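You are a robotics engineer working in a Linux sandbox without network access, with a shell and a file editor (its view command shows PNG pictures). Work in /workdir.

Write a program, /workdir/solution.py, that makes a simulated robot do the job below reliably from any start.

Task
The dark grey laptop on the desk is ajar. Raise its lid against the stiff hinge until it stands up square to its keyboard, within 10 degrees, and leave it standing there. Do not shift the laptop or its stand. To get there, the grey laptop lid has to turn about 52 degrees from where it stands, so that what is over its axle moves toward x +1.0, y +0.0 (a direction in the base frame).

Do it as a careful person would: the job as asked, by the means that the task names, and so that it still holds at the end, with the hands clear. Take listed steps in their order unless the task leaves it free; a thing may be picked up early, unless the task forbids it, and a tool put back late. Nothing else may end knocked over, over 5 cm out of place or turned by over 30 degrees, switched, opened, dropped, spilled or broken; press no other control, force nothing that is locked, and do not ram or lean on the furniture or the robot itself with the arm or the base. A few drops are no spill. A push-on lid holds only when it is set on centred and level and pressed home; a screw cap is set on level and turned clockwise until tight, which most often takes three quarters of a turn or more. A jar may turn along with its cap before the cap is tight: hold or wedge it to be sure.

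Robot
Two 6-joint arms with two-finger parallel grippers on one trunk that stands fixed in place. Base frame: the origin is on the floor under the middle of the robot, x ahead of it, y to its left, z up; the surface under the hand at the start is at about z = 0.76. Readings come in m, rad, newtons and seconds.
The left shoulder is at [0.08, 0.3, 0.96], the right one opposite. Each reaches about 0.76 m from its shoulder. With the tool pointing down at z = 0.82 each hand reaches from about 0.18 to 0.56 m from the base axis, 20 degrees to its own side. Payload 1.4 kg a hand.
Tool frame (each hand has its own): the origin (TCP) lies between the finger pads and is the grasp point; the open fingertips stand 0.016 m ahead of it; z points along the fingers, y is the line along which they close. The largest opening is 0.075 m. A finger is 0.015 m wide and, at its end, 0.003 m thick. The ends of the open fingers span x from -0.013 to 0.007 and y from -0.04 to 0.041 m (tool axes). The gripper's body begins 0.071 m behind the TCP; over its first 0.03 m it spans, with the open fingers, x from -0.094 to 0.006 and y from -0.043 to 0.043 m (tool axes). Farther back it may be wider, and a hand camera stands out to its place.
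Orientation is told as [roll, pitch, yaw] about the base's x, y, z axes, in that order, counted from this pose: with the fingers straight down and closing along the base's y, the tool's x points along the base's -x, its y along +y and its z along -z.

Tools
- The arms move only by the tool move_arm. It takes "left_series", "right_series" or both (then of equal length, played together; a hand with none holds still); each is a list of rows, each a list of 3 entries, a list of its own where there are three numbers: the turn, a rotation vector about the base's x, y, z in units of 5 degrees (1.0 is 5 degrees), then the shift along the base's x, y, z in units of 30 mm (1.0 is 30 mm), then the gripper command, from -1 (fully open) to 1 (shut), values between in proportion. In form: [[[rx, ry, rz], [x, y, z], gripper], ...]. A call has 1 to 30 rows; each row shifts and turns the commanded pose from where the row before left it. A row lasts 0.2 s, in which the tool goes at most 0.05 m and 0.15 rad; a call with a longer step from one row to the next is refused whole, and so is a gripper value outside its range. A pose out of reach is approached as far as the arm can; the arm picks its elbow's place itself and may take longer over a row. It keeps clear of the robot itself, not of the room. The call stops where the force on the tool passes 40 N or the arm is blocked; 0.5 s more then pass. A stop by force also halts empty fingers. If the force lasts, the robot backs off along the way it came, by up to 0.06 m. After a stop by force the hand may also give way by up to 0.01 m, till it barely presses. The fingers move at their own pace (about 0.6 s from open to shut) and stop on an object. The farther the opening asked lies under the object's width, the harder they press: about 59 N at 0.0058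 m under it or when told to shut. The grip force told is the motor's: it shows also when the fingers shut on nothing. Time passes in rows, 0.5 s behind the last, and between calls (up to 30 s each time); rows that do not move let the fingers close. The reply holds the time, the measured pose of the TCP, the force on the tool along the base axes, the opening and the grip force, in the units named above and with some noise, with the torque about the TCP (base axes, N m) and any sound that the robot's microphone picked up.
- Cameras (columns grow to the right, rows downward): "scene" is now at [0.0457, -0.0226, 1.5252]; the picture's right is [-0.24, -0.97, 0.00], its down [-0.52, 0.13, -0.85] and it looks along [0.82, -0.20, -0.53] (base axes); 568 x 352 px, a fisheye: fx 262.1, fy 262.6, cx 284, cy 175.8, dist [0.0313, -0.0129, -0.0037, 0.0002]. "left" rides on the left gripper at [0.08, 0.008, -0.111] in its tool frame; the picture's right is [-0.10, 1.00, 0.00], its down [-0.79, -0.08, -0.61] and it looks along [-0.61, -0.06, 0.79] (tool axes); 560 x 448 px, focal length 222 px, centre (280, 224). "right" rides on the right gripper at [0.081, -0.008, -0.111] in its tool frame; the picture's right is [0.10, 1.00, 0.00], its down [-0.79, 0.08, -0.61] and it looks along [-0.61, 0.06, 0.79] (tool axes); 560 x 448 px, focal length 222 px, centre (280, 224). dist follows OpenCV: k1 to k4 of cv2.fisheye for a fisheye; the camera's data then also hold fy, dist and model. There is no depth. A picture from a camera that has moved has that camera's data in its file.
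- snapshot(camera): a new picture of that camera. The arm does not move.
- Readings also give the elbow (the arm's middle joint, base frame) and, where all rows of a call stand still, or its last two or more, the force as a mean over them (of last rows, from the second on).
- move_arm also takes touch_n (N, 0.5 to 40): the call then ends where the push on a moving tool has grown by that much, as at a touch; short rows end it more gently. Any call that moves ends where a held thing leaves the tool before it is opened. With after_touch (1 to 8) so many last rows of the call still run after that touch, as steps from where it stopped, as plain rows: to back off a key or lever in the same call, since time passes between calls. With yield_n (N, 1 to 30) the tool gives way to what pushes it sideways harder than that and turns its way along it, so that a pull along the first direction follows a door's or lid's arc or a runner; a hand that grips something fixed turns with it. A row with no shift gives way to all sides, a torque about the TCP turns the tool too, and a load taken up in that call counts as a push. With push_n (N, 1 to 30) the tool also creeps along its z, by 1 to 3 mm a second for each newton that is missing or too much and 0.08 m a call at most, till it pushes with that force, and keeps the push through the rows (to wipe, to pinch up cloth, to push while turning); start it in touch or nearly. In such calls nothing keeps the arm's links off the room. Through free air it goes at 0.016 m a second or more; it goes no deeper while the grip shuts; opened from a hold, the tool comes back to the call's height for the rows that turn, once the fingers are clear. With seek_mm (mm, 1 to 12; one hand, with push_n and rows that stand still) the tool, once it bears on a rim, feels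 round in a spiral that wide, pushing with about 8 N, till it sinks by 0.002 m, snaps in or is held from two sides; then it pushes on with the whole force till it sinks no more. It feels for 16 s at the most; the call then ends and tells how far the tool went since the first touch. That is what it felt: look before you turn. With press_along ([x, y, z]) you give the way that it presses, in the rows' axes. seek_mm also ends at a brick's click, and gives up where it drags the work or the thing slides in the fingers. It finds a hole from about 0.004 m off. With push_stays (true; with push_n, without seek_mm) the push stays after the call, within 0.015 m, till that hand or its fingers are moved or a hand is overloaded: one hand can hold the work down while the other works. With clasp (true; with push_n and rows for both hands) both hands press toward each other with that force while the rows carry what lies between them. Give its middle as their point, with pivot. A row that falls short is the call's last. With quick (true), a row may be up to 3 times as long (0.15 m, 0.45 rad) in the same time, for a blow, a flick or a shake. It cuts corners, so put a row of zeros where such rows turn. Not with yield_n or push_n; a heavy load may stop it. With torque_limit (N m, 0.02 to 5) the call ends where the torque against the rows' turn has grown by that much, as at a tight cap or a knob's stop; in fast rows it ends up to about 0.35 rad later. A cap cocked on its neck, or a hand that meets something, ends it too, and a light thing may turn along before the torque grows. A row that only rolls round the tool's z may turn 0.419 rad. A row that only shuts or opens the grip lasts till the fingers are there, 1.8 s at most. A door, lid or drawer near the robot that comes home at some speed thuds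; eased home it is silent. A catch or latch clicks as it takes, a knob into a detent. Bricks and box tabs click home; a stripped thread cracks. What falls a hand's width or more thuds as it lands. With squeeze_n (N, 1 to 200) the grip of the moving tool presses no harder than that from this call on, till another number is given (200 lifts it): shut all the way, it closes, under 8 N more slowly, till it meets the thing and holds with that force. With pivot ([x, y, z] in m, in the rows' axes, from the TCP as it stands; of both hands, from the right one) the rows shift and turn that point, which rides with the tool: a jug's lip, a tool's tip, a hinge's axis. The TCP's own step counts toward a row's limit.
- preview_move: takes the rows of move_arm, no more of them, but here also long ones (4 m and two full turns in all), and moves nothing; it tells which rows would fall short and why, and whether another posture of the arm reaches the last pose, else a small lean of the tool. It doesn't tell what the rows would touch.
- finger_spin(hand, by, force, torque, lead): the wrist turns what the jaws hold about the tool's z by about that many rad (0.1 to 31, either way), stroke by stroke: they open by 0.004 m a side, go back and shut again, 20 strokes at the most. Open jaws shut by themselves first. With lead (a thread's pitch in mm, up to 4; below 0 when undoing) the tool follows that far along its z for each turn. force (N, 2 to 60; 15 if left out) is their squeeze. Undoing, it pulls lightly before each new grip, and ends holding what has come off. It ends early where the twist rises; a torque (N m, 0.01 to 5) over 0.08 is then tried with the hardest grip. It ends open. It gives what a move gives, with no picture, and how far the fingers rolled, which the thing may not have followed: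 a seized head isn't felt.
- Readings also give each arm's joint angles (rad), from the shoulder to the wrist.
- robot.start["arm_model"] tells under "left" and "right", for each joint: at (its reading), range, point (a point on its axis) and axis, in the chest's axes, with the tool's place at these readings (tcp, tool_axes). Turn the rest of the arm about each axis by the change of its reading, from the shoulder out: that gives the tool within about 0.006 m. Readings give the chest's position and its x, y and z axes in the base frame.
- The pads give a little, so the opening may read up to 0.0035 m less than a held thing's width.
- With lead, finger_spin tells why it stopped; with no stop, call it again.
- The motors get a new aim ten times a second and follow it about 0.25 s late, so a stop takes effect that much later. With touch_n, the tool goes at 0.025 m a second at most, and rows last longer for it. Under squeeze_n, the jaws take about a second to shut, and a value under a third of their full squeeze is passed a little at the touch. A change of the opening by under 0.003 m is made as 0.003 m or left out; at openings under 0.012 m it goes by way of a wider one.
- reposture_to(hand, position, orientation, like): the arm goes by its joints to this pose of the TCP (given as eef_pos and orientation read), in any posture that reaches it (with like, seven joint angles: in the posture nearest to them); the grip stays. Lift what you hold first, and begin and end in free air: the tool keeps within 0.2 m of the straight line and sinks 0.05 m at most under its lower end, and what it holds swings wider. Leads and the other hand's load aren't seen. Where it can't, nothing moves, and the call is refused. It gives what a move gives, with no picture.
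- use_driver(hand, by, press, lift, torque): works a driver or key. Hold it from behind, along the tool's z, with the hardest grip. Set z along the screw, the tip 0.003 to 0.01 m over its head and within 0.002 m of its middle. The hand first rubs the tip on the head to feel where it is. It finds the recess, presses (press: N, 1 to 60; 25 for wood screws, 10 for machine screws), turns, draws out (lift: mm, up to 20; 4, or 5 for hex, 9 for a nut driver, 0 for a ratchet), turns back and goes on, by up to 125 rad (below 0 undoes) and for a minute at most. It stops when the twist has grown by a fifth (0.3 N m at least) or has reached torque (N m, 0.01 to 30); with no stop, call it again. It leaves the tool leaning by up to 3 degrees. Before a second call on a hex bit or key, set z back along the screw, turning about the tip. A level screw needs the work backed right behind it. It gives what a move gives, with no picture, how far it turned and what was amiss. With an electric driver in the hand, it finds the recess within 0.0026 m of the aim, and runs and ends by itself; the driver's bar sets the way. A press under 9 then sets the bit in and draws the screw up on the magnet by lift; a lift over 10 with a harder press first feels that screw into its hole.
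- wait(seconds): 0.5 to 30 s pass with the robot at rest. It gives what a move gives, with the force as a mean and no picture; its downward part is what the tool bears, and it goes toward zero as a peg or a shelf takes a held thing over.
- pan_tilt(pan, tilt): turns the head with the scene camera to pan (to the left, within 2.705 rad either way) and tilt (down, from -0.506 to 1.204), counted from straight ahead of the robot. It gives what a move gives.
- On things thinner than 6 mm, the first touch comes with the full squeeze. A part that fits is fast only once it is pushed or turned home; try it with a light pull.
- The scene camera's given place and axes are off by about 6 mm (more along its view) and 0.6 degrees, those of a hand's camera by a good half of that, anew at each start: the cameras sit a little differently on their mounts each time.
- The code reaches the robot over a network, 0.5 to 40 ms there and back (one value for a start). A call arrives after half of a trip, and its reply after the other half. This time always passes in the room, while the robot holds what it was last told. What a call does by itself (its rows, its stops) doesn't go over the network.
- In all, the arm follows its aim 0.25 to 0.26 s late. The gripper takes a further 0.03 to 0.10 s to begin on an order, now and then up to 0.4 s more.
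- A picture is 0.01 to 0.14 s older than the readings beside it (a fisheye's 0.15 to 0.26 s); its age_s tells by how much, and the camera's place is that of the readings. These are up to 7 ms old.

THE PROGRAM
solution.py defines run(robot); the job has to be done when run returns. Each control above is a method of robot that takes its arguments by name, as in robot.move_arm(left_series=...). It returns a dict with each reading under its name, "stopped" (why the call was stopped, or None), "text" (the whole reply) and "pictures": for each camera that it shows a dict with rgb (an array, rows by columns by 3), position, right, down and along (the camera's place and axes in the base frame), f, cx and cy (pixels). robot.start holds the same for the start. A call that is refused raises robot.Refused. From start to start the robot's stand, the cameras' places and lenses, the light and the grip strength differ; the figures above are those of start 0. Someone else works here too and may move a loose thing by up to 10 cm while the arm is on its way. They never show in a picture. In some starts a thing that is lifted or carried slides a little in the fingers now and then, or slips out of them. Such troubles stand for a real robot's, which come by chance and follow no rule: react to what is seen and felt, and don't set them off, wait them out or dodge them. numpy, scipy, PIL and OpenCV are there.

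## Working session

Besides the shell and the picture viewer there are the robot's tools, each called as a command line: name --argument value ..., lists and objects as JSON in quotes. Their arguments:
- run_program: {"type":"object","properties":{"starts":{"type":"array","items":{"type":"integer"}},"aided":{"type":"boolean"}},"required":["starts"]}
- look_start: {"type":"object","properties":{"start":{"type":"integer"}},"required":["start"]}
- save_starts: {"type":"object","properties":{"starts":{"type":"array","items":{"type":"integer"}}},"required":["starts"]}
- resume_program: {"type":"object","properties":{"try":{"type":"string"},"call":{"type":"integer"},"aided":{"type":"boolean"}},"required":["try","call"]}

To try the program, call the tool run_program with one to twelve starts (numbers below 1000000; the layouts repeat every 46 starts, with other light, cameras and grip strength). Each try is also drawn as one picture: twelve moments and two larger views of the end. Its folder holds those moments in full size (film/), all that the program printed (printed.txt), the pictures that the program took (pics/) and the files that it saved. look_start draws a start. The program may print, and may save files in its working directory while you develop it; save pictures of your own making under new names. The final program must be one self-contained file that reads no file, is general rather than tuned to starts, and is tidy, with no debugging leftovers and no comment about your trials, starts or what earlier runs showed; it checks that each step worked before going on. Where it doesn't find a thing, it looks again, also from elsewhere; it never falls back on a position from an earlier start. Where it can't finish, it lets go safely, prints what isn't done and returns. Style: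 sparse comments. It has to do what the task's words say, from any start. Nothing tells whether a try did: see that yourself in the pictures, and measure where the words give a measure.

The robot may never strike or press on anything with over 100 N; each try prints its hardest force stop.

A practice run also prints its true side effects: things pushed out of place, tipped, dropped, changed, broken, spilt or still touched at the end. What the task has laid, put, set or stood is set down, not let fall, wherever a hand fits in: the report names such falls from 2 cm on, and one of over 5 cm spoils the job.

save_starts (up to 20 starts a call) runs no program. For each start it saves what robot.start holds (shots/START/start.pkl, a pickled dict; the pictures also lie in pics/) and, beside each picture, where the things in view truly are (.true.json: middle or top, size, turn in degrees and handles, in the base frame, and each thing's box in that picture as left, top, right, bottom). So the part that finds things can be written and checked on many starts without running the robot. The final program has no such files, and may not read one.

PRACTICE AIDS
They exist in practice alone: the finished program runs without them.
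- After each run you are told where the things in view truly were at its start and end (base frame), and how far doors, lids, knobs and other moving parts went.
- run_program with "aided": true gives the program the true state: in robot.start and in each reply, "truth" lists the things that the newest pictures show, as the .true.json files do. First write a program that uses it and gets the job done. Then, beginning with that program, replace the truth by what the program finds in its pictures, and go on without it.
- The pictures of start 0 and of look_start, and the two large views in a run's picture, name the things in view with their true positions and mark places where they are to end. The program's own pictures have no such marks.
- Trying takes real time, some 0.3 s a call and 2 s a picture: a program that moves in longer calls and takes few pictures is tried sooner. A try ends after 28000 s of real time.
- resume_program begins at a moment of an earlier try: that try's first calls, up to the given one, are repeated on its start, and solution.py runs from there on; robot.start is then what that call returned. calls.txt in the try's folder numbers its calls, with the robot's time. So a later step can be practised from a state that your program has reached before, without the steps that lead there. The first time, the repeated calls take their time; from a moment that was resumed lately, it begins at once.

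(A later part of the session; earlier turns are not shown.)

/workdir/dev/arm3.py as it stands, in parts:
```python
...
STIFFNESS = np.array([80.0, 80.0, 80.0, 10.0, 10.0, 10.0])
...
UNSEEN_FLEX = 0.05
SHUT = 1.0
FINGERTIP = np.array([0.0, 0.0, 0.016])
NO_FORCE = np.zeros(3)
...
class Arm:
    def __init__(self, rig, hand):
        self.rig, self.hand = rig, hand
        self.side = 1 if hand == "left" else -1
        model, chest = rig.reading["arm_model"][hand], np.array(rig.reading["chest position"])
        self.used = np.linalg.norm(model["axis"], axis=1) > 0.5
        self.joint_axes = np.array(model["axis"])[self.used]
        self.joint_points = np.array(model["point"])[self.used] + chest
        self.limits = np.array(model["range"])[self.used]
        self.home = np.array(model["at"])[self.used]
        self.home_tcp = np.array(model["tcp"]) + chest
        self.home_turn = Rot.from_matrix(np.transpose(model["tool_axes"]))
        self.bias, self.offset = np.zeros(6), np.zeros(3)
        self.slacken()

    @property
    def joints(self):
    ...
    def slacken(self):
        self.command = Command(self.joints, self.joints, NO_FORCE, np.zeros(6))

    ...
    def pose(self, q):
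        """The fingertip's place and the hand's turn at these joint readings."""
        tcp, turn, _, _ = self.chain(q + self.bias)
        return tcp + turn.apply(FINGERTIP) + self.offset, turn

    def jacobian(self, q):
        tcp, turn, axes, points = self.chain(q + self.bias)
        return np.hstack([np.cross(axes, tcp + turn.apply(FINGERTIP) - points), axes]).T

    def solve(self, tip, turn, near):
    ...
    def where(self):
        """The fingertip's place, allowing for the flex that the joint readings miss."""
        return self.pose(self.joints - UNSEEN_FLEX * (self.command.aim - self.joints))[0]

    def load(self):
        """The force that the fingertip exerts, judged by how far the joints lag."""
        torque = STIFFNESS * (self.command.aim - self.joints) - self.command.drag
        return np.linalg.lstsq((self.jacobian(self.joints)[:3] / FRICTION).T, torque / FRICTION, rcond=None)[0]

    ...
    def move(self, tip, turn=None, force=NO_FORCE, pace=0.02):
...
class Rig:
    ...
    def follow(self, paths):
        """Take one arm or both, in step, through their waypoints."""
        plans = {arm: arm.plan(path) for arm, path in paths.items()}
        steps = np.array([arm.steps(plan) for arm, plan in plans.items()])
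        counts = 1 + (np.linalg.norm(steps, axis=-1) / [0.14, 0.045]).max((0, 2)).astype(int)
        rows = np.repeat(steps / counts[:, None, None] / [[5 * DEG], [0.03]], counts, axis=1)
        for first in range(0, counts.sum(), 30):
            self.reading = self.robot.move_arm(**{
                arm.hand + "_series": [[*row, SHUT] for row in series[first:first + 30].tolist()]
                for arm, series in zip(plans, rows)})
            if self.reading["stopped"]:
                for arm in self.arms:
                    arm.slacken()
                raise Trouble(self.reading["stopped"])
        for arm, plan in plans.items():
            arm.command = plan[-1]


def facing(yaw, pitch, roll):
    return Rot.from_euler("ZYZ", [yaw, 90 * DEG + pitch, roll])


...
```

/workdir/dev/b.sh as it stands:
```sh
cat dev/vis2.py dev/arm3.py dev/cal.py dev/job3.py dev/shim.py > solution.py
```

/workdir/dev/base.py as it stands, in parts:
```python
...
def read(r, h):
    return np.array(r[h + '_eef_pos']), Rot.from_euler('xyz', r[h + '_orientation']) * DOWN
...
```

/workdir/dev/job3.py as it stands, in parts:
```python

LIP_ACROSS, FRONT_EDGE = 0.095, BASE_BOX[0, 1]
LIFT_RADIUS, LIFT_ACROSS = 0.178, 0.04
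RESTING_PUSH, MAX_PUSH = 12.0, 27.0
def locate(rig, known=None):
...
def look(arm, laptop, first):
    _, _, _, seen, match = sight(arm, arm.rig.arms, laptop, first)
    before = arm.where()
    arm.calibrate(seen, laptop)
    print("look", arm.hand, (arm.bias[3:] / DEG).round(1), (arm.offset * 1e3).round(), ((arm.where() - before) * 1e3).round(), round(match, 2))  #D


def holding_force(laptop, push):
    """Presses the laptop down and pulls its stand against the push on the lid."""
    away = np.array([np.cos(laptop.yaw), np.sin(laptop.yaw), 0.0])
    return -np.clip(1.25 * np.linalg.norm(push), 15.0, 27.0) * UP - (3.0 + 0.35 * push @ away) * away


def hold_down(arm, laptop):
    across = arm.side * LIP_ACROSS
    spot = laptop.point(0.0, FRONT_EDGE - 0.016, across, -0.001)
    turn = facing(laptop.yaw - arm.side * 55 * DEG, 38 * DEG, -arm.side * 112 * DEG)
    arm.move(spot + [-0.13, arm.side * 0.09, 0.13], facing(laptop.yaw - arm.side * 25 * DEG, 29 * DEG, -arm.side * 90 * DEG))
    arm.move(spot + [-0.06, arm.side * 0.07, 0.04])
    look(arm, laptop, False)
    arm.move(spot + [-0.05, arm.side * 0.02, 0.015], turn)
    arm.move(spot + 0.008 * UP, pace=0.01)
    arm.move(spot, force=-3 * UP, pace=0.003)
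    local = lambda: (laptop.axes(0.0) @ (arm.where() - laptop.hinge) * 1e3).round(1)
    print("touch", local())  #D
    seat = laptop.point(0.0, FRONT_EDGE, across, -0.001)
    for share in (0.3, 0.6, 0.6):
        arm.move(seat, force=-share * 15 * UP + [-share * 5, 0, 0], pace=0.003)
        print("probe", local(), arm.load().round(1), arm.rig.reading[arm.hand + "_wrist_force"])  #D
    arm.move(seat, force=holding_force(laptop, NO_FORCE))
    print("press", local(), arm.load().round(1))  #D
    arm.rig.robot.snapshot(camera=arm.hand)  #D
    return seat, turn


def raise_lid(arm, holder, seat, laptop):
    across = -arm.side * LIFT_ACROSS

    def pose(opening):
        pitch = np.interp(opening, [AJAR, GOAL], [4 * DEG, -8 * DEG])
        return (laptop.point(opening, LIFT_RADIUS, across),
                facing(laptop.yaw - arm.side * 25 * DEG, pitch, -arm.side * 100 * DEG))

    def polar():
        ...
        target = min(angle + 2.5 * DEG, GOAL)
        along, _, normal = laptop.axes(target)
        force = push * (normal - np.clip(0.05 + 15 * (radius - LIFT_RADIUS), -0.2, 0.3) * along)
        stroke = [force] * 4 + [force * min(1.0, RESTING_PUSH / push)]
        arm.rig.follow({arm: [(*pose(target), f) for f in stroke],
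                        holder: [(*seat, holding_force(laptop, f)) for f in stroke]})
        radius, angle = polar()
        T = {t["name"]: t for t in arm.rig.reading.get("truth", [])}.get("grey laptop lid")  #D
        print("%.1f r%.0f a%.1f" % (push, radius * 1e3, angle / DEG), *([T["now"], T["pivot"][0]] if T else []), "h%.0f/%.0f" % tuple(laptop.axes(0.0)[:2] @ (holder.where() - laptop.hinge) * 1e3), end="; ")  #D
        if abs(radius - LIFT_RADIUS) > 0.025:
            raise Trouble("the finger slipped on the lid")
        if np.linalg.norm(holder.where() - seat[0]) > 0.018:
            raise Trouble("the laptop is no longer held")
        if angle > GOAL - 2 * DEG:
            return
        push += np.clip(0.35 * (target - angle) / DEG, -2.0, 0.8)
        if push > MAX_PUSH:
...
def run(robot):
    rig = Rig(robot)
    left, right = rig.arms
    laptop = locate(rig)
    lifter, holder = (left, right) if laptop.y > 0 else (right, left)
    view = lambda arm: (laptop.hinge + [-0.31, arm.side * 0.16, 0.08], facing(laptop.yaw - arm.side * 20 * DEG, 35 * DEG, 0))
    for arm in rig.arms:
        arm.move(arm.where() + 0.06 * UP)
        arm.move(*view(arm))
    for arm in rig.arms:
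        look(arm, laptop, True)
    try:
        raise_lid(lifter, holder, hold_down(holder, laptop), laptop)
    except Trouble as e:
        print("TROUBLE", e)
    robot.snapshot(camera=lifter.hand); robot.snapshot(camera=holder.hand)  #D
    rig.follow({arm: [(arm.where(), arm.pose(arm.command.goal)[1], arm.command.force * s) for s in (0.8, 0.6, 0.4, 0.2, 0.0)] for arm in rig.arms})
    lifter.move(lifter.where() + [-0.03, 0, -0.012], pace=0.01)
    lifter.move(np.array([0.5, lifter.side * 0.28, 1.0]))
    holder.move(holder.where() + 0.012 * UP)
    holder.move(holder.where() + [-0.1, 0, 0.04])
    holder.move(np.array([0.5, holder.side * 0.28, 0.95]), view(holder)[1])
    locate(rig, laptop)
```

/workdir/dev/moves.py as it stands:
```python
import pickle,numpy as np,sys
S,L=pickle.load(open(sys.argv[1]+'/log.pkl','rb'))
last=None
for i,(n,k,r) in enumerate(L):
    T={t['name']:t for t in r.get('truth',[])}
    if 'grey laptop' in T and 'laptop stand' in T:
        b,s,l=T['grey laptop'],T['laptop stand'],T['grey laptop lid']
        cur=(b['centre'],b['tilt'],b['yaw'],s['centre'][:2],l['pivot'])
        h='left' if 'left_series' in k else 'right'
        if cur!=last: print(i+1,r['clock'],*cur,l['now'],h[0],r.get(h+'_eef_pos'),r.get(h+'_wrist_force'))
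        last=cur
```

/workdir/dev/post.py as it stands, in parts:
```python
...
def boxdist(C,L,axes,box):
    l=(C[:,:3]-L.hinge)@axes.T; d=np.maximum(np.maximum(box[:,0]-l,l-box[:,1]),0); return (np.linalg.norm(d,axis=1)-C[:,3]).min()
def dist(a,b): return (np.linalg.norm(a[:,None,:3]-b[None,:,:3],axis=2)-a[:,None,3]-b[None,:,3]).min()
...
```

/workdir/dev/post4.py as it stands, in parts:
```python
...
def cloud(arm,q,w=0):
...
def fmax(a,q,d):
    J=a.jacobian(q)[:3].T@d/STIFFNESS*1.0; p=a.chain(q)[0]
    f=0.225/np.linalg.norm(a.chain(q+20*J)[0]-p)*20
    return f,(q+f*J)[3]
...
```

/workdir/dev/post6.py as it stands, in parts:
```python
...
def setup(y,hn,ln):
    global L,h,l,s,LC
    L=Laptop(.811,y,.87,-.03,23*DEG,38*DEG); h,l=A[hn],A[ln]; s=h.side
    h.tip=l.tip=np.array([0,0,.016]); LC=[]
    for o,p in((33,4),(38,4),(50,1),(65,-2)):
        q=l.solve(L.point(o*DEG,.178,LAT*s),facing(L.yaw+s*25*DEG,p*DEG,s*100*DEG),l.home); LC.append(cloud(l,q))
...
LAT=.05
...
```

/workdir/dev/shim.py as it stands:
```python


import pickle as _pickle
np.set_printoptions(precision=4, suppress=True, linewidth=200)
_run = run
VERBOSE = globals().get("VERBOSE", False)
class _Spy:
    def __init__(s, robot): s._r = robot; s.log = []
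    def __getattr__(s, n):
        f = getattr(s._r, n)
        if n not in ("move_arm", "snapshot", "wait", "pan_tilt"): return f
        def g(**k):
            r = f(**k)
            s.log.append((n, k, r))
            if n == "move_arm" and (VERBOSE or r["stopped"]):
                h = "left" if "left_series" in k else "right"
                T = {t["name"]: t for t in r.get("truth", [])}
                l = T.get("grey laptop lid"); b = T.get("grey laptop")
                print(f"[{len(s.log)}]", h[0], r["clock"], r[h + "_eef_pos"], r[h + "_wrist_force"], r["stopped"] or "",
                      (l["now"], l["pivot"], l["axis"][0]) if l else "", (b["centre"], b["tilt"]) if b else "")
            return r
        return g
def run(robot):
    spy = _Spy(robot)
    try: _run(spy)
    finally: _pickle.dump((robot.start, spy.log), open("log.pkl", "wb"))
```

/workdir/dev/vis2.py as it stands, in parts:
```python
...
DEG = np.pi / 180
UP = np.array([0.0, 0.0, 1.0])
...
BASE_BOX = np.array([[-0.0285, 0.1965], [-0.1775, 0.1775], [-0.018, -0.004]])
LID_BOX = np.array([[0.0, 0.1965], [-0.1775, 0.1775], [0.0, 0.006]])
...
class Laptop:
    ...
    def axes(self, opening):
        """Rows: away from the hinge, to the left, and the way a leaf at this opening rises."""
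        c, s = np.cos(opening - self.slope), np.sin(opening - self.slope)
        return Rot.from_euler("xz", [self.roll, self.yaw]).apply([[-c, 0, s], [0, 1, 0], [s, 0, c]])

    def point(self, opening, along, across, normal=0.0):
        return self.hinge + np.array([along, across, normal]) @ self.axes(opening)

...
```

```bash
cd /workdir && python3 dev/moves.py runs/022_start3 | cut -c1-170; python3 - <<'E'
import pickle
S,L=pickle.load(open('/workdir/runs/022_start3/log.pkl','rb'))
for i,(n,k,r) in enumerate(L[36:52]):
    T={t['name']:t for t in r.get('truth',[])}
    if n=='move_arm' and 'grey laptop' in T: print(i+37,len(k['left_series']),T['grey laptop lid']['axis'],T['grey laptop']['foot_top_z'],r['right_eef_pos'],r['right_wrist_force'],r['left_wrist_force'])
E
```

```text
1 1.1 [0.738, 0.043, 0.827] 23 -92.0 [0.728, 0.044] [0.811, 0.041, 0.87] 38.0 r [0.3981, -0.2994, 0.8854] [0.1, -0.4, -0.3]
15 20.6 [0.738, 0.044, 0.827] 23 -92.0 [0.728, 0.044] [0.81, 0.041, 0.87] 38.0 r [0.6353, -0.0571, 0.8117] [-0.4, -1.6, 6.3]
39 56.6 [0.739, 0.044, 0.828] 23 -91.0 [0.727, 0.044] [0.811, 0.042, 0.871] 39.0 l [0.6199, 0.0194, 0.9429] [-2.6, 0.5, -9.6]
40 58.6 [0.739, 0.044, 0.828] 23 -91.0 [0.727, 0.044] [0.812, 0.042, 0.871] 39.3 l [0.6206, 0.0192, 0.9438] [0.9, -1.1, -11.2]
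41 60.5 [0.74, 0.044, 0.828] 23 -91.0 [0.727, 0.044] [0.812, 0.042, 0.871] 39.5 l [0.6212, 0.0191, 0.9446] [-7.4, 1.1, -10.0]
42 62.5 [0.74, 0.044, 0.828] 23 -91.0 [0.727, 0.044] [0.812, 0.043, 0.871] 39.7 l [0.6213, 0.0194, 0.9451] [-6.7, -0.2, -9.7]
43 64.4 [0.74, 0.044, 0.828] 23 -91.0 [0.727, 0.044] [0.813, 0.043, 0.871] 41.3 l [0.6233, 0.0195, 0.9507] [5.5, -4.7, -15.6]
44 66.4 [0.741, 0.044, 0.828] 23 -91.0 [0.727, 0.044] [0.813, 0.044, 0.871] 42.2 l [0.6239, 0.0205, 0.9531] [-3.7, -0.5, -10.6]
45 68.7 [0.743, 0.049, 0.836] 20 -89.0 [0.723, 0.046] [0.818, 0.053, 0.875] 44.0 l [0.6289, 0.0249, 0.9714] [-3.2, 0.5, -8.8]
46 70.7 [0.748, 0.05, 0.839] 19 -89.0 [0.723, 0.046] [0.823, 0.053, 0.877] 44.2 l [0.6357, 0.0263, 0.9775] [-6.1, 2.0, -10.1]
47 72.7 [0.75, 0.051, 0.841] 19 -89.0 [0.723, 0.046] [0.826, 0.054, 0.878] 44.7 l [0.6394, 0.027, 0.9815] [-11.1, 2.8, -10.0]
48 74.7 [0.752, 0.051, 0.841] 18 -89.0 [0.723, 0.046] [0.828, 0.054, 0.878] 46.7 l [0.6434, 0.0277, 0.9881] [-7.5, 1.4, -11.4]
49 76.6 [0.732, 0.086, 0.829] 23 -89.0 [0.716, 0.05] [0.805, 0.089, 0.872] 34.8 l [0.6368, 0.0487, 1.134] [-5.4, 1.7, 1.3]
37 5 [0.04, 1.0, 0.0] [0.777, 0.877] [0.6138, -0.0535, 0.7984] [2.6, -1.6, 13.8] [-4.2, 2.1, -9.9]
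38 5 [0.03, 1.0, 0.0] [0.777, 0.877] [0.6132, -0.0539, 0.7978] [5.3, 0.1, 12.3] [-2.4, 0.1, -14.2]
39 7 [0.03, 1.0, -0.01] [0.776, 0.879] [0.6135, -0.0535, 0.7982] [1.0, -1.0, 14.6] [-2.6, 0.5, -9.6]
40 7 [0.02, 1.0, -0.01] [0.777, 0.879] [0.6131, -0.0539, 0.7975] [4.2, -1.6, 14.1] [0.9, -1.1, -11.2]
41 7 [0.02, 1.0, -0.01] [0.776, 0.88] [0.6138, -0.0539, 0.7981] [0.7, -0.2, 13.3] [-7.4, 1.1, -10.0]
42 7 [0.02, 1.0, -0.01] [0.776, 0.88] [0.6141, -0.054, 0.798] [2.4, -1.0, 15.4] [-6.7, -0.2, -9.7]
43 7 [0.02, 1.0, -0.01] [0.776, 0.88] [0.6141, -0.0544, 0.798] [-0.5, -2.0, 14.6] [5.5, -4.7, -15.6]
44 7 [0.01, 1.0, -0.01] [0.776, 0.881] [0.6144, -0.054, 0.7972] [-0.5, -1.2, 14.8] [-3.7, -0.5, -10.6]
45 9 [-0.03, 1.0, -0.04] [0.784, 0.887] [0.6121, -0.056, 0.794] [-0.4, -0.4, 14.5] [-3.2, 0.5, -8.8]
46 7 [-0.02, 1.0, -0.03] [0.79, 0.888] [0.6121, -0.056, 0.7938] [2.3, 0.7, 15.1] [-6.1, 2.0, -10.1]
47 7 [-0.02, 1.0, -0.03] [0.793, 0.889] [0.6121, -0.0559, 0.7936] [-2.0, -2.3, 17.4] [-11.1, 2.8, -10.0]
48 7 [-0.02, 1.0, -0.03] [0.794, 0.889] [0.6113, -0.0557, 0.7932] [3.2, -1.7, 15.3] [-7.5, 1.4, -11.4]
49 7 [-0.01, 1.0, -0.03] [0.774, 0.884] [0.6072, -0.0551, 0.7918] [3.0, -1.9, 15.9] [-5.4, 1.7, 1.3]
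52 8 [-0.01, 1.0, -0.03] [0.774, 0.884] [0.6117, -0.0551, 0.8015] [2.4, 0.9, -3.2] [0.4, 0.9, 1.5]
```

```bash
cd /workdir && python3 - <<'E'
import cv2,glob,numpy as np
ims=[]
for p in('runs/022_start3/pics/010_right.png','runs/022_start3/pics/014_right.png'):
    im=cv2.imread(p); ims.append((255*(im/255)**.55).astype(np.uint8))
cv2.imwrite('/tmp/m.png',np.hstack(ims))
E
grep -n -i "grip\|pinch" dev/exp*.py | cut -c1-160 | head -20
```

```text
dev/exp1.py:8:    H.tip, H.grip = np.array([0, 0, 0.016]), SHUT
dev/exp2.py:4:    H.tip, H.grip = np.array([0, 0, 0.016]), SHUT
dev/exp2.py:35:    H.grip = OPEN
dev/exp3.py:14:    holder.tip, holder.grip = np.array([0, 0, 0.016]), SHUT
dev/exp4.py:14:    holder.tip, holder.grip = np.array([0, 0, 0.016]), SHUT
dev/exp5.py:14:    holder.tip, holder.grip = np.array([0, 0, 0.016]), SHUT
dev/exp6.py:14:    holder.tip, holder.grip = np.array([0, 0, 0.016]), SHUT
dev/exp7.py:7:    left.grip=SHUT
```

View /tmp/m.png

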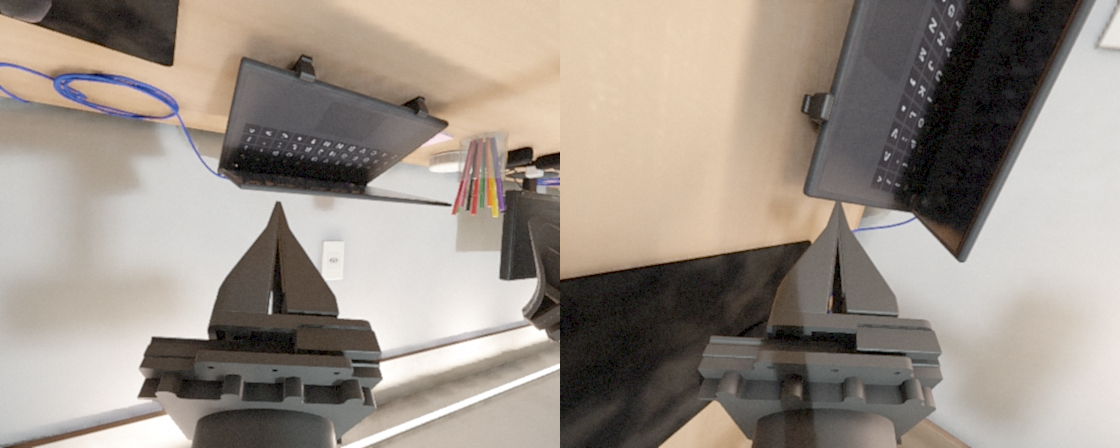

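```bash
cd /workdir && cat > dev/post7.py <<'E'
__name__='x'
exec(open('/workdir/dev/post6.py').read())
def ev2(psi,g,ro,lat=.068,d=.024):
    T=Rot.from_euler("ZY",[L.yaw,g*DEG])*facing(-s*psi*DEG,0,s*ro*DEG); b=(23+g)*DEG; w=.014*np.cos(b)+d*np.sin(b)
    up=np.array([np.sin(g*DEG),0,np.cos(g*DEG)])
    q=h.solve(L.point(0,.1965-d,lat*s,-.004)-w/2*up,T,h.home)
    C=cloud(h,q,w); f=np.array([-.5,0,-1]); P,_=fmax(h,q,f); aim=q+24*h.jacobian(q)[:3].T@f/STIFFNESS
    print(psi,g,ro,'e%.0f'%((h.pose(q)[1]*T.inv()).magnitude()/DEG),'P %.1f lid %.0f desk %.0f base %.0f'%(P,1e3*boxdist(C,L,L.axes(38*DEG),LID_BOX),1e3*((C[:,2]-C[:,3]).min()-.76),1e3*boxdist(C[192:],L,L.axes(0),BASE_BOX)),'hand',[int(1e3*dist(C,c)) for c in LC],q.round(2),aim[3:].round(2))
for a in((-0.009,'left','right'),(-.059,'left','right'),(.041,'right','left'),(.041,'left','right')):
  for LAT in(.04,.02):
    setup(*a); print(a,LAT)
    for k in product((10,20,30),(18,),(90,)): ev2(*k)
E
python3 dev/post7.py
```

```text
(-0.009, 'left', 'right') 0.04
10 18 90 e0 P 16.7 lid 78 desk 11 base 67 hand [-36, -25, 0, 35] [ 0.53  1.14  1.61 -0.85  1.87 -1.41] [-0.24  1.8  -1.3 ]
20 18 90 e0 P 15.5 lid 77 desk 10 base 55 hand [-32, -23, 1, 36] [ 0.47  1.11  1.69 -0.94  1.64 -1.44] [-0.28  1.56 -1.32]
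30 18 90 e0 P 14.9 lid 76 desk 8 base 39 hand [-1, 3, 20, 48] [ 0.4   1.11  1.73 -0.99  1.4  -1.46] [-0.31  1.32 -1.34]
(-0.009, 'left', 'right') 0.02
10 18 90 e0 P 16.7 lid 78 desk 11 base 67 hand [-40, -28, -1, 34] [ 0.53  1.14  1.61 -0.85  1.87 -1.41] [-0.24  1.8  -1.3 ]
20 18 90 e0 P 15.5 lid 77 desk 10 base 55 hand [-15, -9, 10, 42] [ 0.47  1.11  1.69 -0.94  1.64 -1.44] [-0.28  1.56 -1.32]
30 18 90 e0 P 14.9 lid 76 desk 8 base 39 hand [17, 21, 35, 60] [ 0.4   1.11  1.73 -0.99  1.4  -1.46] [-0.31  1.32 -1.34]
(-0.059, 'left', 'right') 0.04
10 18 90 e0 P 16.8 lid 78 desk 11 base 67 hand [-35, -24, 0, 35] [ 0.62  1.2   1.44 -0.74  1.95 -1.39] [-0.15  1.86 -1.27]
20 18 90 e0 P 15.5 lid 77 desk 10 base 55 hand [-34, -24, 0, 36] [ 0.56  1.17  1.55 -0.84  1.73 -1.41] [-0.2   1.64 -1.3 ]
30 18 90 e0 P 14.7 lid 76 desk 8 base 39 hand [-2, 2, 19, 48] [ 0.5   1.15  1.6  -0.92  1.49 -1.43] [-0.24  1.4  -1.31]
(-0.059, 'left', 'right') 0.02
10 18 90 e0 P 16.8 lid 78 desk 11 base 67 hand [-41, -28, -1, 34] [ 0.62  1.2   1.44 -0.74  1.95 -1.39] [-0.15  1.86 -1.27]
20 18 90 e0 P 15.5 lid 77 desk 10 base 55 hand [-17, -10, 9, 42] [ 0.56  1.17  1.55 -0.84  1.73 -1.41] [-0.2   1.64 -1.3 ]
30 18 90 e0 P 14.7 lid 76 desk 8 base 39 hand [15, 19, 33, 59] [ 0.5   1.15  1.6  -0.92  1.49 -1.43] [-0.24  1.4  -1.31]
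(0.041, 'right', 'left') 0.04
10 18 90 e0 P 17.5 lid 78 desk 11 base 67 hand [-34, -31, -21, 9] [ 0.62  1.2   1.45 -0.73  2.02 -1.36] [-0.16  1.93 -1.24]
20 18 90 e0 P 16.0 lid 77 desk 10 base 55 hand [-35, -41, -28, 6] [ 0.57  1.16  1.57 -0.85  1.79 -1.39] [-0.22  1.71 -1.27]
30 18 90 e0 P 15.0 lid 76 desk 8 base 39 hand [-6, -8, -2, 20] [ 0.51  1.14  1.64 -0.94  1.56 -1.41] [-0.27  1.47 -1.3 ]
(0.041, 'right', 'left') 0.02
10 18 90 e0 P 17.5 lid 78 desk 11 base 67 hand [-41, -44, -29, 5] [ 0.62  1.2   1.45 -0.73  2.02 -1.36] [-0.16  1.93 -1.24]
20 18 90 e0 P 16.0 lid 77 desk 10 base 55 hand [-20, -24, -16, 13] [ 0.57  1.16  1.57 -0.85  1.79 -1.39] [-0.22  1.71 -1.27]
30 18 90 e0 P 15.0 lid 76 desk 8 base 39 hand [12, 10, 14, 34] [ 0.51  1.14  1.64 -0.94  1.56 -1.41] [-0.27  1.47 -1.3 ]
(0.041, 'left', 'right') 0.04
10 18 90 e0 P 16.5 lid 78 desk 11 base 67 hand [-37, -26, -1, 34] [ 0.44  1.09  1.74 -0.94  1.78 -1.45] [-0.31  1.72 -1.33]
20 18 90 e0 P 15.5 lid 77 desk 10 base 55 hand [-31, -22, 1, 36] [ 0.37  1.07  1.8  -1.01  1.54 -1.47] [-0.33  1.48 -1.35]
30 18 90 e0 P 15.2 lid 76 desk 8 base 39 hand [0, 5, 21, 49] [ 0.29  1.08  1.82 -1.04  1.3  -1.49] [-0.36  1.23 -1.37]
(0.041, 'left', 'right') 0.02
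10 18 90 e0 P 16.5 lid 78 desk 11 base 67 hand [-39, -28, -1, 34] [ 0.44  1.09  1.74 -0.94  1.78 -1.45] [-0.31  1.72 -1.33]
20 18 90 e0 P 15.5 lid 77 desk 10 base 55 hand [-13, -7, 11, 43] [ 0.37  1.07  1.8  -1.01  1.54 -1.47] [-0.33  1.48 -1.35]
30 18 90 e0 P 15.2 lid 76 desk 8 base 39 hand [19, 23, 36, 61] [ 0.29  1.08  1.82 -1.04  1.3  -1.49] [-0.36  1.23 -1.37]
```

```bash
cd /workdir && cat > /tmp/p.py <<'E'
exec(open('/workdir/dev/post7.py').read().split("for a in((")[0])
for a in((-0.009,'left','right'),(.041,'right','left')):
  for LAT in(.07,.05):
    setup(*a); print(a,LAT)
    for k in product((5,15,25),(18,22),(-90,),(.128,)): ev2(*k)
E
python3 /tmp/p.py
```

```text
(-0.009, 'left', 'right') 0.07
5 18 -90 e0 P 15.2 lid 78 desk 10 base 65 hand [19, 33, 51, 72] [ 0.26  1.07  1.82 -1.01  1.7   1.64] [-0.32  1.63  1.52]
5 22 -90 e0 P 15.2 lid 72 desk 12 base 66 hand [11, 24, 46, 64] [ 0.25  1.02  1.82 -0.89  1.69  1.65] [-0.19  1.63  1.54]
15 18 -90 e0 P 16.0 lid 77 desk 4 base 58 hand [36, 47, 73, 97] [ 0.18  1.1   1.78 -1.    1.46  1.62] [-0.34  1.39  1.5 ]
15 22 -90 e0 P 15.9 lid 71 desk 9 base 59 hand [30, 39, 65, 91] [ 0.18  1.05  1.78 -0.89  1.45  1.63] [-0.22  1.4   1.51]
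25 18 -90 e0 P 17.4 lid 76 desk -2 base 50 hand [43, 57, 84, 116] [ 0.12  1.14  1.7  -0.97  1.22  1.6 ] [-0.36  1.15  1.48]
25 22 -90 e0 P 17.3 lid 71 desk 1 base 51 hand [34, 48, 74, 105] [ 0.12  1.1   1.7  -0.86  1.22  1.61] [-0.25  1.17  1.49]
(-0.009, 'left', 'right') 0.05
5 18 -90 e0 P 15.2 lid 78 desk 10 base 65 hand [30, 42, 68, 87] [ 0.26  1.07  1.82 -1.01  1.7   1.64] [-0.32  1.63  1.52]
5 22 -90 e0 P 15.2 lid 72 desk 12 base 66 hand [24, 35, 61, 79] [ 0.25  1.02  1.82 -0.89  1.69  1.65] [-0.19  1.63  1.54]
15 18 -90 e0 P 16.0 lid 77 desk 4 base 58 hand [45, 59, 84, 114] [ 0.18  1.1   1.78 -1.    1.46  1.62] [-0.34  1.39  1.5 ]
15 22 -90 e0 P 15.9 lid 71 desk 9 base 59 hand [37, 50, 75, 106] [ 0.18  1.05  1.78 -0.89  1.45  1.63] [-0.22  1.4   1.51]
25 18 -90 e0 P 17.4 lid 76 desk -2 base 50 hand [49, 62, 88, 119] [ 0.12  1.14  1.7  -0.97  1.22  1.6 ] [-0.36  1.15  1.48]
25 22 -90 e0 P 17.3 lid 71 desk 1 base 51 hand [40, 53, 78, 109] [ 0.12  1.1   1.7  -0.86  1.22  1.61] [-0.25  1.17  1.49]
(0.041, 'right', 'left') 0.07
5 18 -90 e0 P 15.1 lid 77 desk 10 base 65 hand [19, 29, 32, 47] [ 0.37  1.08  1.79 -0.97  1.87  1.7 ] [-0.29  1.79  1.58]
5 22 -90 e0 P 15.1 lid 69 desk 12 base 66 hand [11, 24, 29, 39] [ 0.37  1.03  1.79 -0.85  1.86  1.72] [-0.16  1.77  1.61]
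15 18 -90 e0 P 15.3 lid 70 desk 4 base 58 hand [36, 47, 66, 76] [ 0.3   1.1   1.78 -1.01  1.63  1.67] [-0.33  1.55  1.56]
15 22 -90 e0 P 15.3 lid 62 desk 9 base 59 hand [30, 39, 64, 71] [ 0.3   1.05  1.78 -0.89  1.62  1.69] [-0.21  1.54  1.57]
25 18 -90 e0 P 16.2 lid 68 desk -2 base 50 hand [43, 57, 84, 105] [ 0.23  1.13  1.73 -1.    1.39  1.65] [-0.36  1.3   1.54]
25 22 -90 e0 P 16.2 lid 61 desk 1 base 51 hand [34, 48, 74, 102] [ 0.23  1.09  1.73 -0.9   1.38  1.67] [-0.25  1.31  1.55]
(0.041, 'right', 'left') 0.05
5 18 -90 e0 P 15.1 lid 77 desk 10 base 65 hand [30, 43, 51, 64] [ 0.37  1.08  1.79 -0.97  1.87  1.7 ] [-0.29  1.79  1.58]
5 22 -90 e0 P 15.1 lid 69 desk 12 base 66 hand [24, 35, 48, 57] [ 0.37  1.03  1.79 -0.85  1.86  1.72] [-0.16  1.77  1.61]
15 18 -90 e0 P 15.3 lid 70 desk 4 base 58 hand [45, 59, 84, 94] [ 0.3   1.1   1.78 -1.01  1.63  1.67] [-0.33  1.55  1.56]
15 22 -90 e0 P 15.3 lid 62 desk 9 base 59 hand [37, 50, 75, 89] [ 0.3   1.05  1.78 -0.89  1.62  1.69] [-0.21  1.54  1.57]
25 18 -90 e0 P 16.2 lid 68 desk -2 base 50 hand [49, 62, 88, 119] [ 0.23  1.13  1.73 -1.    1.39  1.65] [-0.36  1.3   1.54]
25 22 -90 e0 P 16.2 lid 61 desk 1 base 51 hand [41, 53, 78, 109] [ 0.23  1.09  1.73 -0.9   1.38  1.67] [-0.25  1.31  1.55]
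```

```bash
cd /workdir && cp dev/job3.py dev/job3_hook.py && python3 - <<'E'
a=open('dev/arm3.py').read()
a=a.replace('SHUT = 1.0\n','FULL_OPENING = 0.075\n').replace('[[*row, SHUT] for','[[*row, 1 - 2 * arm.jaws / FULL_OPENING] for').replace("        self.slacken()\n\n    @property","        self.jaws = 0.0\n        self.slacken()\n\n    @property")
open('dev/arm3.py','w').write(a)
s=open('dev/job3.py').read()
s=s.replace('LIP_ACROSS, FRONT_EDGE = 0.095, BASE_BOX[0, 1]','GRIP_ACROSS, GRIP_DEPTH, GRIP_OPENING, GRIP_PITCH = 0.13, 0.031, 0.033, 19 * DEG').replace('0.178, 0.04','0.178, 0.06')
i=s.index('def holding_force'); j=s.index('def raise_lid')
s=s[:i]+'''def holding_force(laptop, push):
    """The force on the base's front edge that keeps a push on the lid from tipping or sliding it."""
    along, _, normal = laptop.axes(0.0)
    return -0.95 * (push @ along) * along - max(3.0, np.linalg.norm(push) - 1.0) * normal


def hold_down(arm, laptop):
    tilt = Rot.from_euler("ZY", [laptop.yaw, GRIP_PITCH])
    turn = tilt * facing(-arm.side * 8 * DEG, 0.0, -arm.side * 90 * DEG)

    def spot(depth):
        upper_finger = laptop.point(0.0, BASE_BOX[0, 1] - depth, arm.side * GRIP_ACROSS, BASE_BOX[2, 1])
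        return upper_finger - tilt.apply(GRIP_OPENING / 2 * UP)

    show = lambda n: print(n, ((arm.where() - spot(GRIP_DEPTH)) * 1e3).round(1), arm.load().round(1), *[arm.rig.reading[arm.hand + k] for k in ("_grip_width", "_gripper_force")])  #D
    arm.move(spot(0.0) + [-0.12, arm.side * 0.05, 0.15], facing(laptop.yaw - arm.side * 25 * DEG, 29 * DEG, -arm.side * 90 * DEG))
    arm.move(spot(0.0) + [-0.045, arm.side * 0.035, 0.06])
    look(arm, laptop, False)
    arm.jaws = GRIP_OPENING
    arm.move(spot(0.0) + [0, 0, 0.025], turn)
    arm.move(spot(0.018) + 0.006 * UP, pace=0.006)
    arm.move(spot(0.018), force=-1.5 * UP, pace=0.003)
    show("touch")  #D
    arm.move(spot(GRIP_DEPTH), force=-1.0 * UP + [1.5, 0, 0], pace=0.003)
    show("in")  #D
    arm.rig.robot.snapshot(camera=arm.hand)  #D
    arm.jaws = 0.0
    arm.rig.follow({arm: [(spot(GRIP_DEPTH), turn, holding_force(laptop, NO_FORCE))] * 4})
    show("grip")  #D
    arm.rig.robot.snapshot(camera=arm.hand)  #D
    return arm.where(), turn


'''+s[j:]
s=s.replace('''"h%.0f/%.0f" % tuple(laptop.axes(0.0)[:2] @ (holder.where() - laptop.hinge) * 1e3)''','''"h%.0f/%.1f" % (np.linalg.norm(holder.where() - seat[0]) * 1e3, arm.rig.reading[holder.hand + "_grip_width"] * 1e3)''')
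s=s.replace('''    holder.move(holder.where() + 0.012 * UP)
    holder.move(holder.where() + [-0.1, 0, 0.04])
''','''    holder.jaws = GRIP_OPENING + 0.005
    rig.follow({holder: [(*holder.pose(holder.command.goal), NO_FORCE)] * 3})
    holder.move(holder.where() + [-0.035, 0, 0.002], pace=0.007)
    holder.move(holder.where() + [-0.07, 0, 0.05])
    holder.jaws = 0.0
''')
open('dev/job3.py','w').write(s)
E
sh dev/b.sh; python3 -c "import solution"
```

```text
(no output)
```

run_program --starts '[3]' --aided true

```text
start 3: the program ran to its end; ended at 76 s after 53 calls; force stops 0; side effects: none; picture: runs/023_start3/film.png
truly, at the start (base frame, m): grey laptop lid middle [0.718, 0.044, 0.898], turned to 38.0 degrees (shut 0.0, open 100.0); mouse pad middle [0.578, -0.278, 0.762], turned -98.0 degrees; computer mouse middle [0.615, -0.317, 0.781], turned -100.0 degrees; fineliner pen middle [0.671, 0.398, 0.841], turned -145.0 degrees; fineliner pen middle [0.666, 0.414, 0.844], turned 179.0 degrees; fineliner pen middle [0.685, 0.386, 0.85], turned -109.0 degrees; fineliner pen middle [0.671, 0.432, 0.847], turned 143.0 degrees; fineliner pen middle [0.686, 0.443, 0.85], turned 107.0 degrees; fineliner pen middle [0.719, 0.396, 0.85], turned -37.0 degrees; fineliner pen middle [0.704, 0.441, 0.841], turned 71.0 degrees; fineliner pen middle [0.725, 0.414, 0.847], turned -1.0 degrees; fineliner pen middle [0.719, 0.431, 0.844], turned 35.0 degrees; notepad middle [0.782, 0.29, 0.763], turned -96.0 degrees; grey laptop middle [0.738, 0.043, 0.827], turned -92.0 degrees; laptop stand middle [0.728, 0.044, 0.809], turned -92.0 degrees; laptop charging plug middle [0.831, 0.188, 0.882], turned -92.0 degrees
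truly, at the end (base frame, m): grey laptop lid middle [0.716, 0.04, 0.893], turned to 35.2 degrees (shut 0.0, open 100.0); mouse pad middle [0.575, -0.277, 0.762], turned -96.0 degrees; computer mouse middle [0.613, -0.315, 0.781], turned -98.0 degrees; fineliner pen middle [0.685, 0.386, 0.85], turned -109.0 degrees; fineliner pen middle [0.671, 0.398, 0.841], turned -145.0 degrees; fineliner pen middle [0.666, 0.414, 0.844], turned 179.0 degrees; fineliner pen middle [0.671, 0.432, 0.847], turned 143.0 degrees; fineliner pen middle [0.703, 0.387, 0.841], turned -73.0 degrees; fineliner pen middle [0.686, 0.443, 0.85], turned 107.0 degrees; fineliner pen middle [0.719, 0.396, 0.85], turned -37.0 degrees; fineliner pen middle [0.725, 0.414, 0.847], turned -1.0 degrees; fineliner pen middle [0.704, 0.441, 0.841], turned 71.0 degrees; fineliner pen middle [0.719, 0.431, 0.844], turned 35.0 degrees; pen cup middle [0.695, 0.414, 0.807], turned -90.0 degrees; grey laptop power key middle [0.793, -0.114, 0.859], slid to -0.0 (shut 0.0, open 0.002); notepad middle [0.782, 0.29, 0.763], turned -96.0 degrees
truly, parts that move: grey laptop lid turns from 0 (shut) to 100 (open) degrees: 38 at the start, 35.2 to 40.4 on the way, 35.2 at the end; grey laptop power key slides from 0 (shut) to 2 (open) mm: -0 at the start, -0 to -0 on the way, -0 at the end
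scene [0.834 0.044 0.869] [-1.9 22.5 37.6  0.2] 0.87
look left [ 2.7  1.  -5.1] [26.  0. -0.] [20.  8. -9.] 0.76
look right [ 1.4 -0.7  2.5] [21. -5. -1.] [16. -3. -5.] 0.79
look right [ 1.4 -0.8  2.3] [23.  1. -2.] [ 1.  6. -2.] 0.94
touch [-13.9   1.9  -3.8] [ 3.3  1.1 -2.7] 0.0329 0.0
in [-1.1 -0.1  0.7] [ 4.3  1.1 -2.1] 0.033 0.5
grip [ 0.9 -1.9  4.7] [ 5.2  1.8 -4.9] 0.0302 55.8
look left [ 2.1  0.5 -5.4] [ 26.  -2. -12.] [-1. -3. -9.] 0.72
touch 178 37.0
4.0 r177 a38.1 37.6 0.817 h4/28.8; 4.5 r176 a38.1 37.7 0.817 h5/28.8; 5.3 r176 a38.0 37.7 0.817 h4/28.7; 6.1 r176 a38.3 37.7 0.817 h4/28.7; 6.9 r176 a38.4 37.7 0.817 h5/28.7; 7.7 r175 a38.3 37.7 0.817 h6/28.7; 8.5 r176 a38.5 37.8 0.817 h4/28.7; 9.3 r176 a38.7 37.8 0.817 h5/28.7; 10.1 r176 a38.5 37.9 0.818 h5/28.7; 10.9 r176 a38.6 37.9 0.817 h3/28.7; 11.7 r175 a38.9 38.0 0.818 h5/28.6; 12.4 r175 a38.9 38.0 0.818 h3/28.6; 13.2 r175 a38.9 38.1 0.818 h5/28.6; 14.0 r175 a39.1 38.2 0.818 h5/28.6; 14.8 r175 a39.9 38.6 0.818 h5/28.5; 15.4 r174 a41.1 39.6 0.819 h7/28.4; [41] l 58.9 [0.6273, -0.0003, 0.9459] [-4.0, 1.9, 0.0] stopped in row 6 (right hand): the arm was blocked; the commanded pose is now the measured one (40.4, [0.811, 0.038, 0.871], 0.02) ([0.736, 0.039, 0.833], 19)
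TROUBLE stopped in row 6 (right hand): the arm was blocked; the commanded pose is now the measured one
scene [0.833 0.041 0.869] [-0.8 22.3 34.5  0.3] 0.78
```

```bash
cd /workdir && python3 dev/moves.py runs/023_start3 | cut -c1-170; python3 dev/lag2.py 3 runs/023_start3; ls runs/023_start3/pics/*.png | tr '\n' ' '; python3 - <<'E'
import cv2,glob,numpy as np
f=sorted(glob.glob('/workdir/runs/023_start3/pics/*right.png'))[3:5]+sorted(glob.glob('/workdir/runs/023_start3/pics/*left.png'))[2:3]
ims=[]
for p in f:
    im=cv2.imread(p); im=(255*(im/255)**.55).astype(np.uint8)
    ims.append(cv2.resize(im[100:324,168:392],None,fx=2,fy=2,interpolation=cv2.INTER_CUBIC) if 'right' in p else im)
cv2.imwrite('/tmp/m.png',np.hstack(ims))
E
```

```text
1 1.1 [0.738, 0.043, 0.827] 23 -92.0 [0.728, 0.044] [0.811, 0.041, 0.87] 38.0 r [0.3981, -0.2994, 0.8854] [0.1, -0.4, -0.3]
14 18.7 [0.738, 0.044, 0.827] 23 -92.0 [0.728, 0.044] [0.81, 0.041, 0.87] 38.0 r [0.6247, -0.0836, 0.8006] [-3.6, -0.7, 2.7]
16 21.4 [0.739, 0.044, 0.827] 23 -92.0 [0.728, 0.044] [0.811, 0.042, 0.87] 37.9 r [0.6362, -0.0851, 0.7976] [-0.5, -0.1, -0.3]
18 22.7 [0.741, 0.043, 0.829] 22 -91.0 [0.73, 0.043] [0.814, 0.042, 0.871] 37.8 r [0.6368, -0.0864, 0.7995] [2.0, 2.3, -0.1]
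24 31.5 [0.742, 0.043, 0.83] 21 -91.0 [0.731, 0.043] [0.816, 0.042, 0.871] 37.6 l [0.6195, 0.0012, 0.9407] [-0.9, -0.3, -2.8]
25 33.1 [0.743, 0.043, 0.831] 20 -91.0 [0.732, 0.043] [0.817, 0.041, 0.871] 37.6 l [0.6219, 0.0013, 0.9449] [-2.4, 0.5, -6.5]
26 34.6 [0.743, 0.043, 0.832] 20 -91.0 [0.732, 0.043] [0.817, 0.041, 0.871] 37.7 l [0.6225, 0.0016, 0.9457] [-4.1, 1.0, -7.3]
33 45.4 [0.743, 0.043, 0.832] 20 -91.0 [0.732, 0.043] [0.818, 0.041, 0.871] 37.9 l [0.6237, 0.0025, 0.9501] [-4.0, 1.0, -11.8]
34 46.9 [0.743, 0.043, 0.832] 20 -91.0 [0.732, 0.043] [0.817, 0.041, 0.871] 37.9 l [0.6237, 0.0025, 0.9499] [-2.0, -0.7, -10.4]
35 48.5 [0.743, 0.043, 0.832] 20 -91.0 [0.732, 0.043] [0.818, 0.041, 0.871] 38.0 l [0.6244, 0.0026, 0.9518] [-5.9, 1.7, -12.9]
40 57.4 [0.744, 0.043, 0.833] 20 -91.0 [0.733, 0.043] [0.819, 0.041, 0.871] 39.6 l [0.6265, 0.0024, 0.9564] [1.3, -1.1, -9.0]
41 58.9 [0.736, 0.039, 0.833] 19 -91.0 [0.727, 0.043] [0.811, 0.038, 0.871] 40.4 l [0.6273, -0.0003, 0.9459] [-4.0, 1.9, 0.0]
023_start3 39 55.4 l [0.208 0.208 0.208 0.208 0.179 0.15 ] rot 0.432 dq [-0.01 -0.09 -0.07 -0.27  0.02  0.05] aim [ 0.39  0.8   1.66 -1.32  1.54  1.89] 
023_start3 39 55.4 r [0.24  0.24  0.24  0.24  0.207 0.174] rot 0.542 dq [ 0.    0.09  0.06  0.38 -0.02 -0.04] aim [ 0.36  1.16  1.85 -0.6   1.78  1.6 ] 
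023_start3 40 57.4 l [0.214 0.214 0.214 0.214 0.182 0.149] rot 0.427 dq [-0.01 -0.09 -0.07 -0.27  0.02  0.05] aim [ 0.39  0.8   1.66 -1.31  1.54  1.89] 
023_start3 40 57.4 r [0.252 0.252 0.252 0.252 0.214 0.177] rot 0.544 dq [ 0.    0.09  0.06  0.38 -0.02 -0.04] aim [ 0.36  1.16  1.85 -0.6   1.78  1.6 ] 
023_start3 41 58.9 l [0.222 0.222 0.222 0.222 0.187 0.152] rot 0.430 dq [-0.01 -0.09 -0.07 -0.26  0.02  0.05] aim [ 0.39  0.8   1.65 -1.31  1.54  1.89] STOP in row 6 (right hand): t
023_start3 41 58.9 r [0.26  0.26  0.26  0.26  0.219 0.178] rot 0.546 dq [ 0.    0.09  0.06  0.38 -0.02 -0.04] aim [ 0.36  1.16  1.85 -0.6   1.78  1.6 ] STOP in row 6 (right hand): t
runs/023_start3/pics/000_left.png runs/023_start3/pics/000_right.png runs/023_start3/pics/000_scene.png runs/023_start3/pics/003_scene.png runs/023_start3/pics/009_left.png runs/023_start3/pics/010_right.png runs/023_start3/pics/014_right.png runs/023_start3/pics/020_right.png runs/023_start3/pics/022_right.png runs/023_start3/pics/025_left.png runs/023_start3/pics/051_left.png runs/023_start3/pics/052_right.png runs/023_start3/pics/064_scene.png Traceback (most recent call last):
  File "/workdir/dev/moves.py", line 10, in <module>
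    if cur!=last: print(i+1,r['clock'],*cur,l['now'],h[0],r.get(h+'_eef_pos'),r.get(h+'_wrist_force'))
                            ~^^^^^^^^^
KeyError: 'clock'
```

View /tmp/m.png

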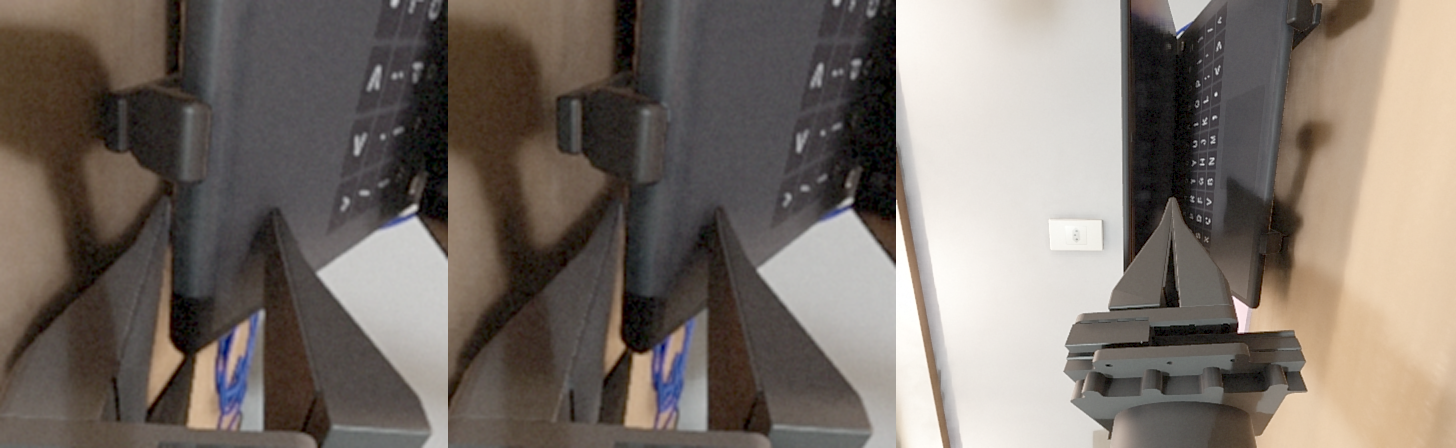

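```bash
cd /workdir && sed -i "s/r\['clock'\]/r.get('clock')/" dev/moves.py && cat > dev/exp9.py <<'E'

def run(robot):
    rig = Rig(robot)
    left, right = rig.arms
    laptop = locate(rig)
    lifter, holder = left, right
    view = lambda arm: (laptop.hinge + [-0.31, arm.side * 0.16, 0.08], facing(laptop.yaw - arm.side * 20 * DEG, 35 * DEG, 0))
    for arm in rig.arms:
        arm.move(arm.where() + 0.06 * UP)
        arm.move(*view(arm))
    for arm in rig.arms:
        look(arm, laptop, True)
    def tr():
        T = {t["name"]: t for t in rig.reading.get("truth", [])}
        return [T[n][k] for n, k in (("grey laptop", "centre"), ("grey laptop", "tilt"), ("laptop stand", "centre")) if n in T]
    arm = lifter
    spot, turn = laptop.point(laptop.opening, LIFT_RADIUS, 0.0), facing(laptop.yaw - arm.side * 25 * DEG, 4 * DEG, -arm.side * 100 * DEG)
    normal = laptop.axes(laptop.opening)[2]
    arm.move(spot - 0.025 * normal + [-0.06, arm.side * 0.12, 0], turn)
    look(arm, laptop, False)
    arm.move(spot - 0.022 * normal + [-0.04, arm.side * 0.02, 0], turn)
    arm.move(spot - 0.022 * normal, pace=0.01)
    for f in np.arange(1, 13, 1.0):
        arm.move(spot, force=f * UP, pace=0.004)
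        print(f, tr(), rig.reading["left_wrist_force"])
        if (arm.where() - spot)[2] > 0.008: break
    arm.move(spot - 0.02 * normal, pace=0.004)
    arm.move(spot - 0.02 * normal + [-0.05, 0, 0])
    arm.move(*view(arm))
    arm = holder
    up = -laptop.axes(0.0)[0]
    spot = laptop.point(0.0, 0.1965, 0.0, -0.011)
    arm.move(spot + [-0.06, 0, 0.05], facing(laptop.yaw + 15 * DEG, 20 * DEG, 90 * DEG))
    arm.move(spot + [-0.015, 0, 0], pace=0.01)
    for f in np.arange(0, 14, 1.5):
        arm.move(spot, force=f * np.array([1, 0, 0.1]), pace=0.004)
        print("s", f, tr(), rig.reading["right_wrist_force"])
        if np.linalg.norm(arm.where() - spot) > 0.009: break
    arm.move(spot + [-0.015, 0, 0], pace=0.004)
    spot = laptop.point(0.0, 0.175, -0.075, -0.002)
    arm.move(spot + [-0.05, 0, 0.03])
    way = np.array([0.17, 0, -0.985])
    for turn, hold, f0 in ((facing(laptop.yaw + 15 * DEG, 20 * DEG, 90 * DEG), 0, 17), (facing(laptop.yaw + 50 * DEG, 25 * DEG, 70 * DEG), 4, 21)):
        arm.move(spot + 0.012 * UP, turn)
        arm.move(spot, force=3 * way, pace=0.004)
        arm.move(spot, force=12 * way)
        try:
            for f in range(f0, 29):
                rig.follow({arm: [(spot, turn, f * way)] * (1 + hold) + [(spot, turn, 12 * way)]})
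        except Trouble as e:
            print(f, "stop")
        print(f, tr())
    arm.move(spot + 0.012 * UP)
    arm.move(spot + [-0.1, 0, 0.05])
E
cat dev/vis2.py dev/arm3.py dev/cal.py dev/job3.py dev/exp9.py dev/shim.py > solution.py
```

```text
(no output)
```

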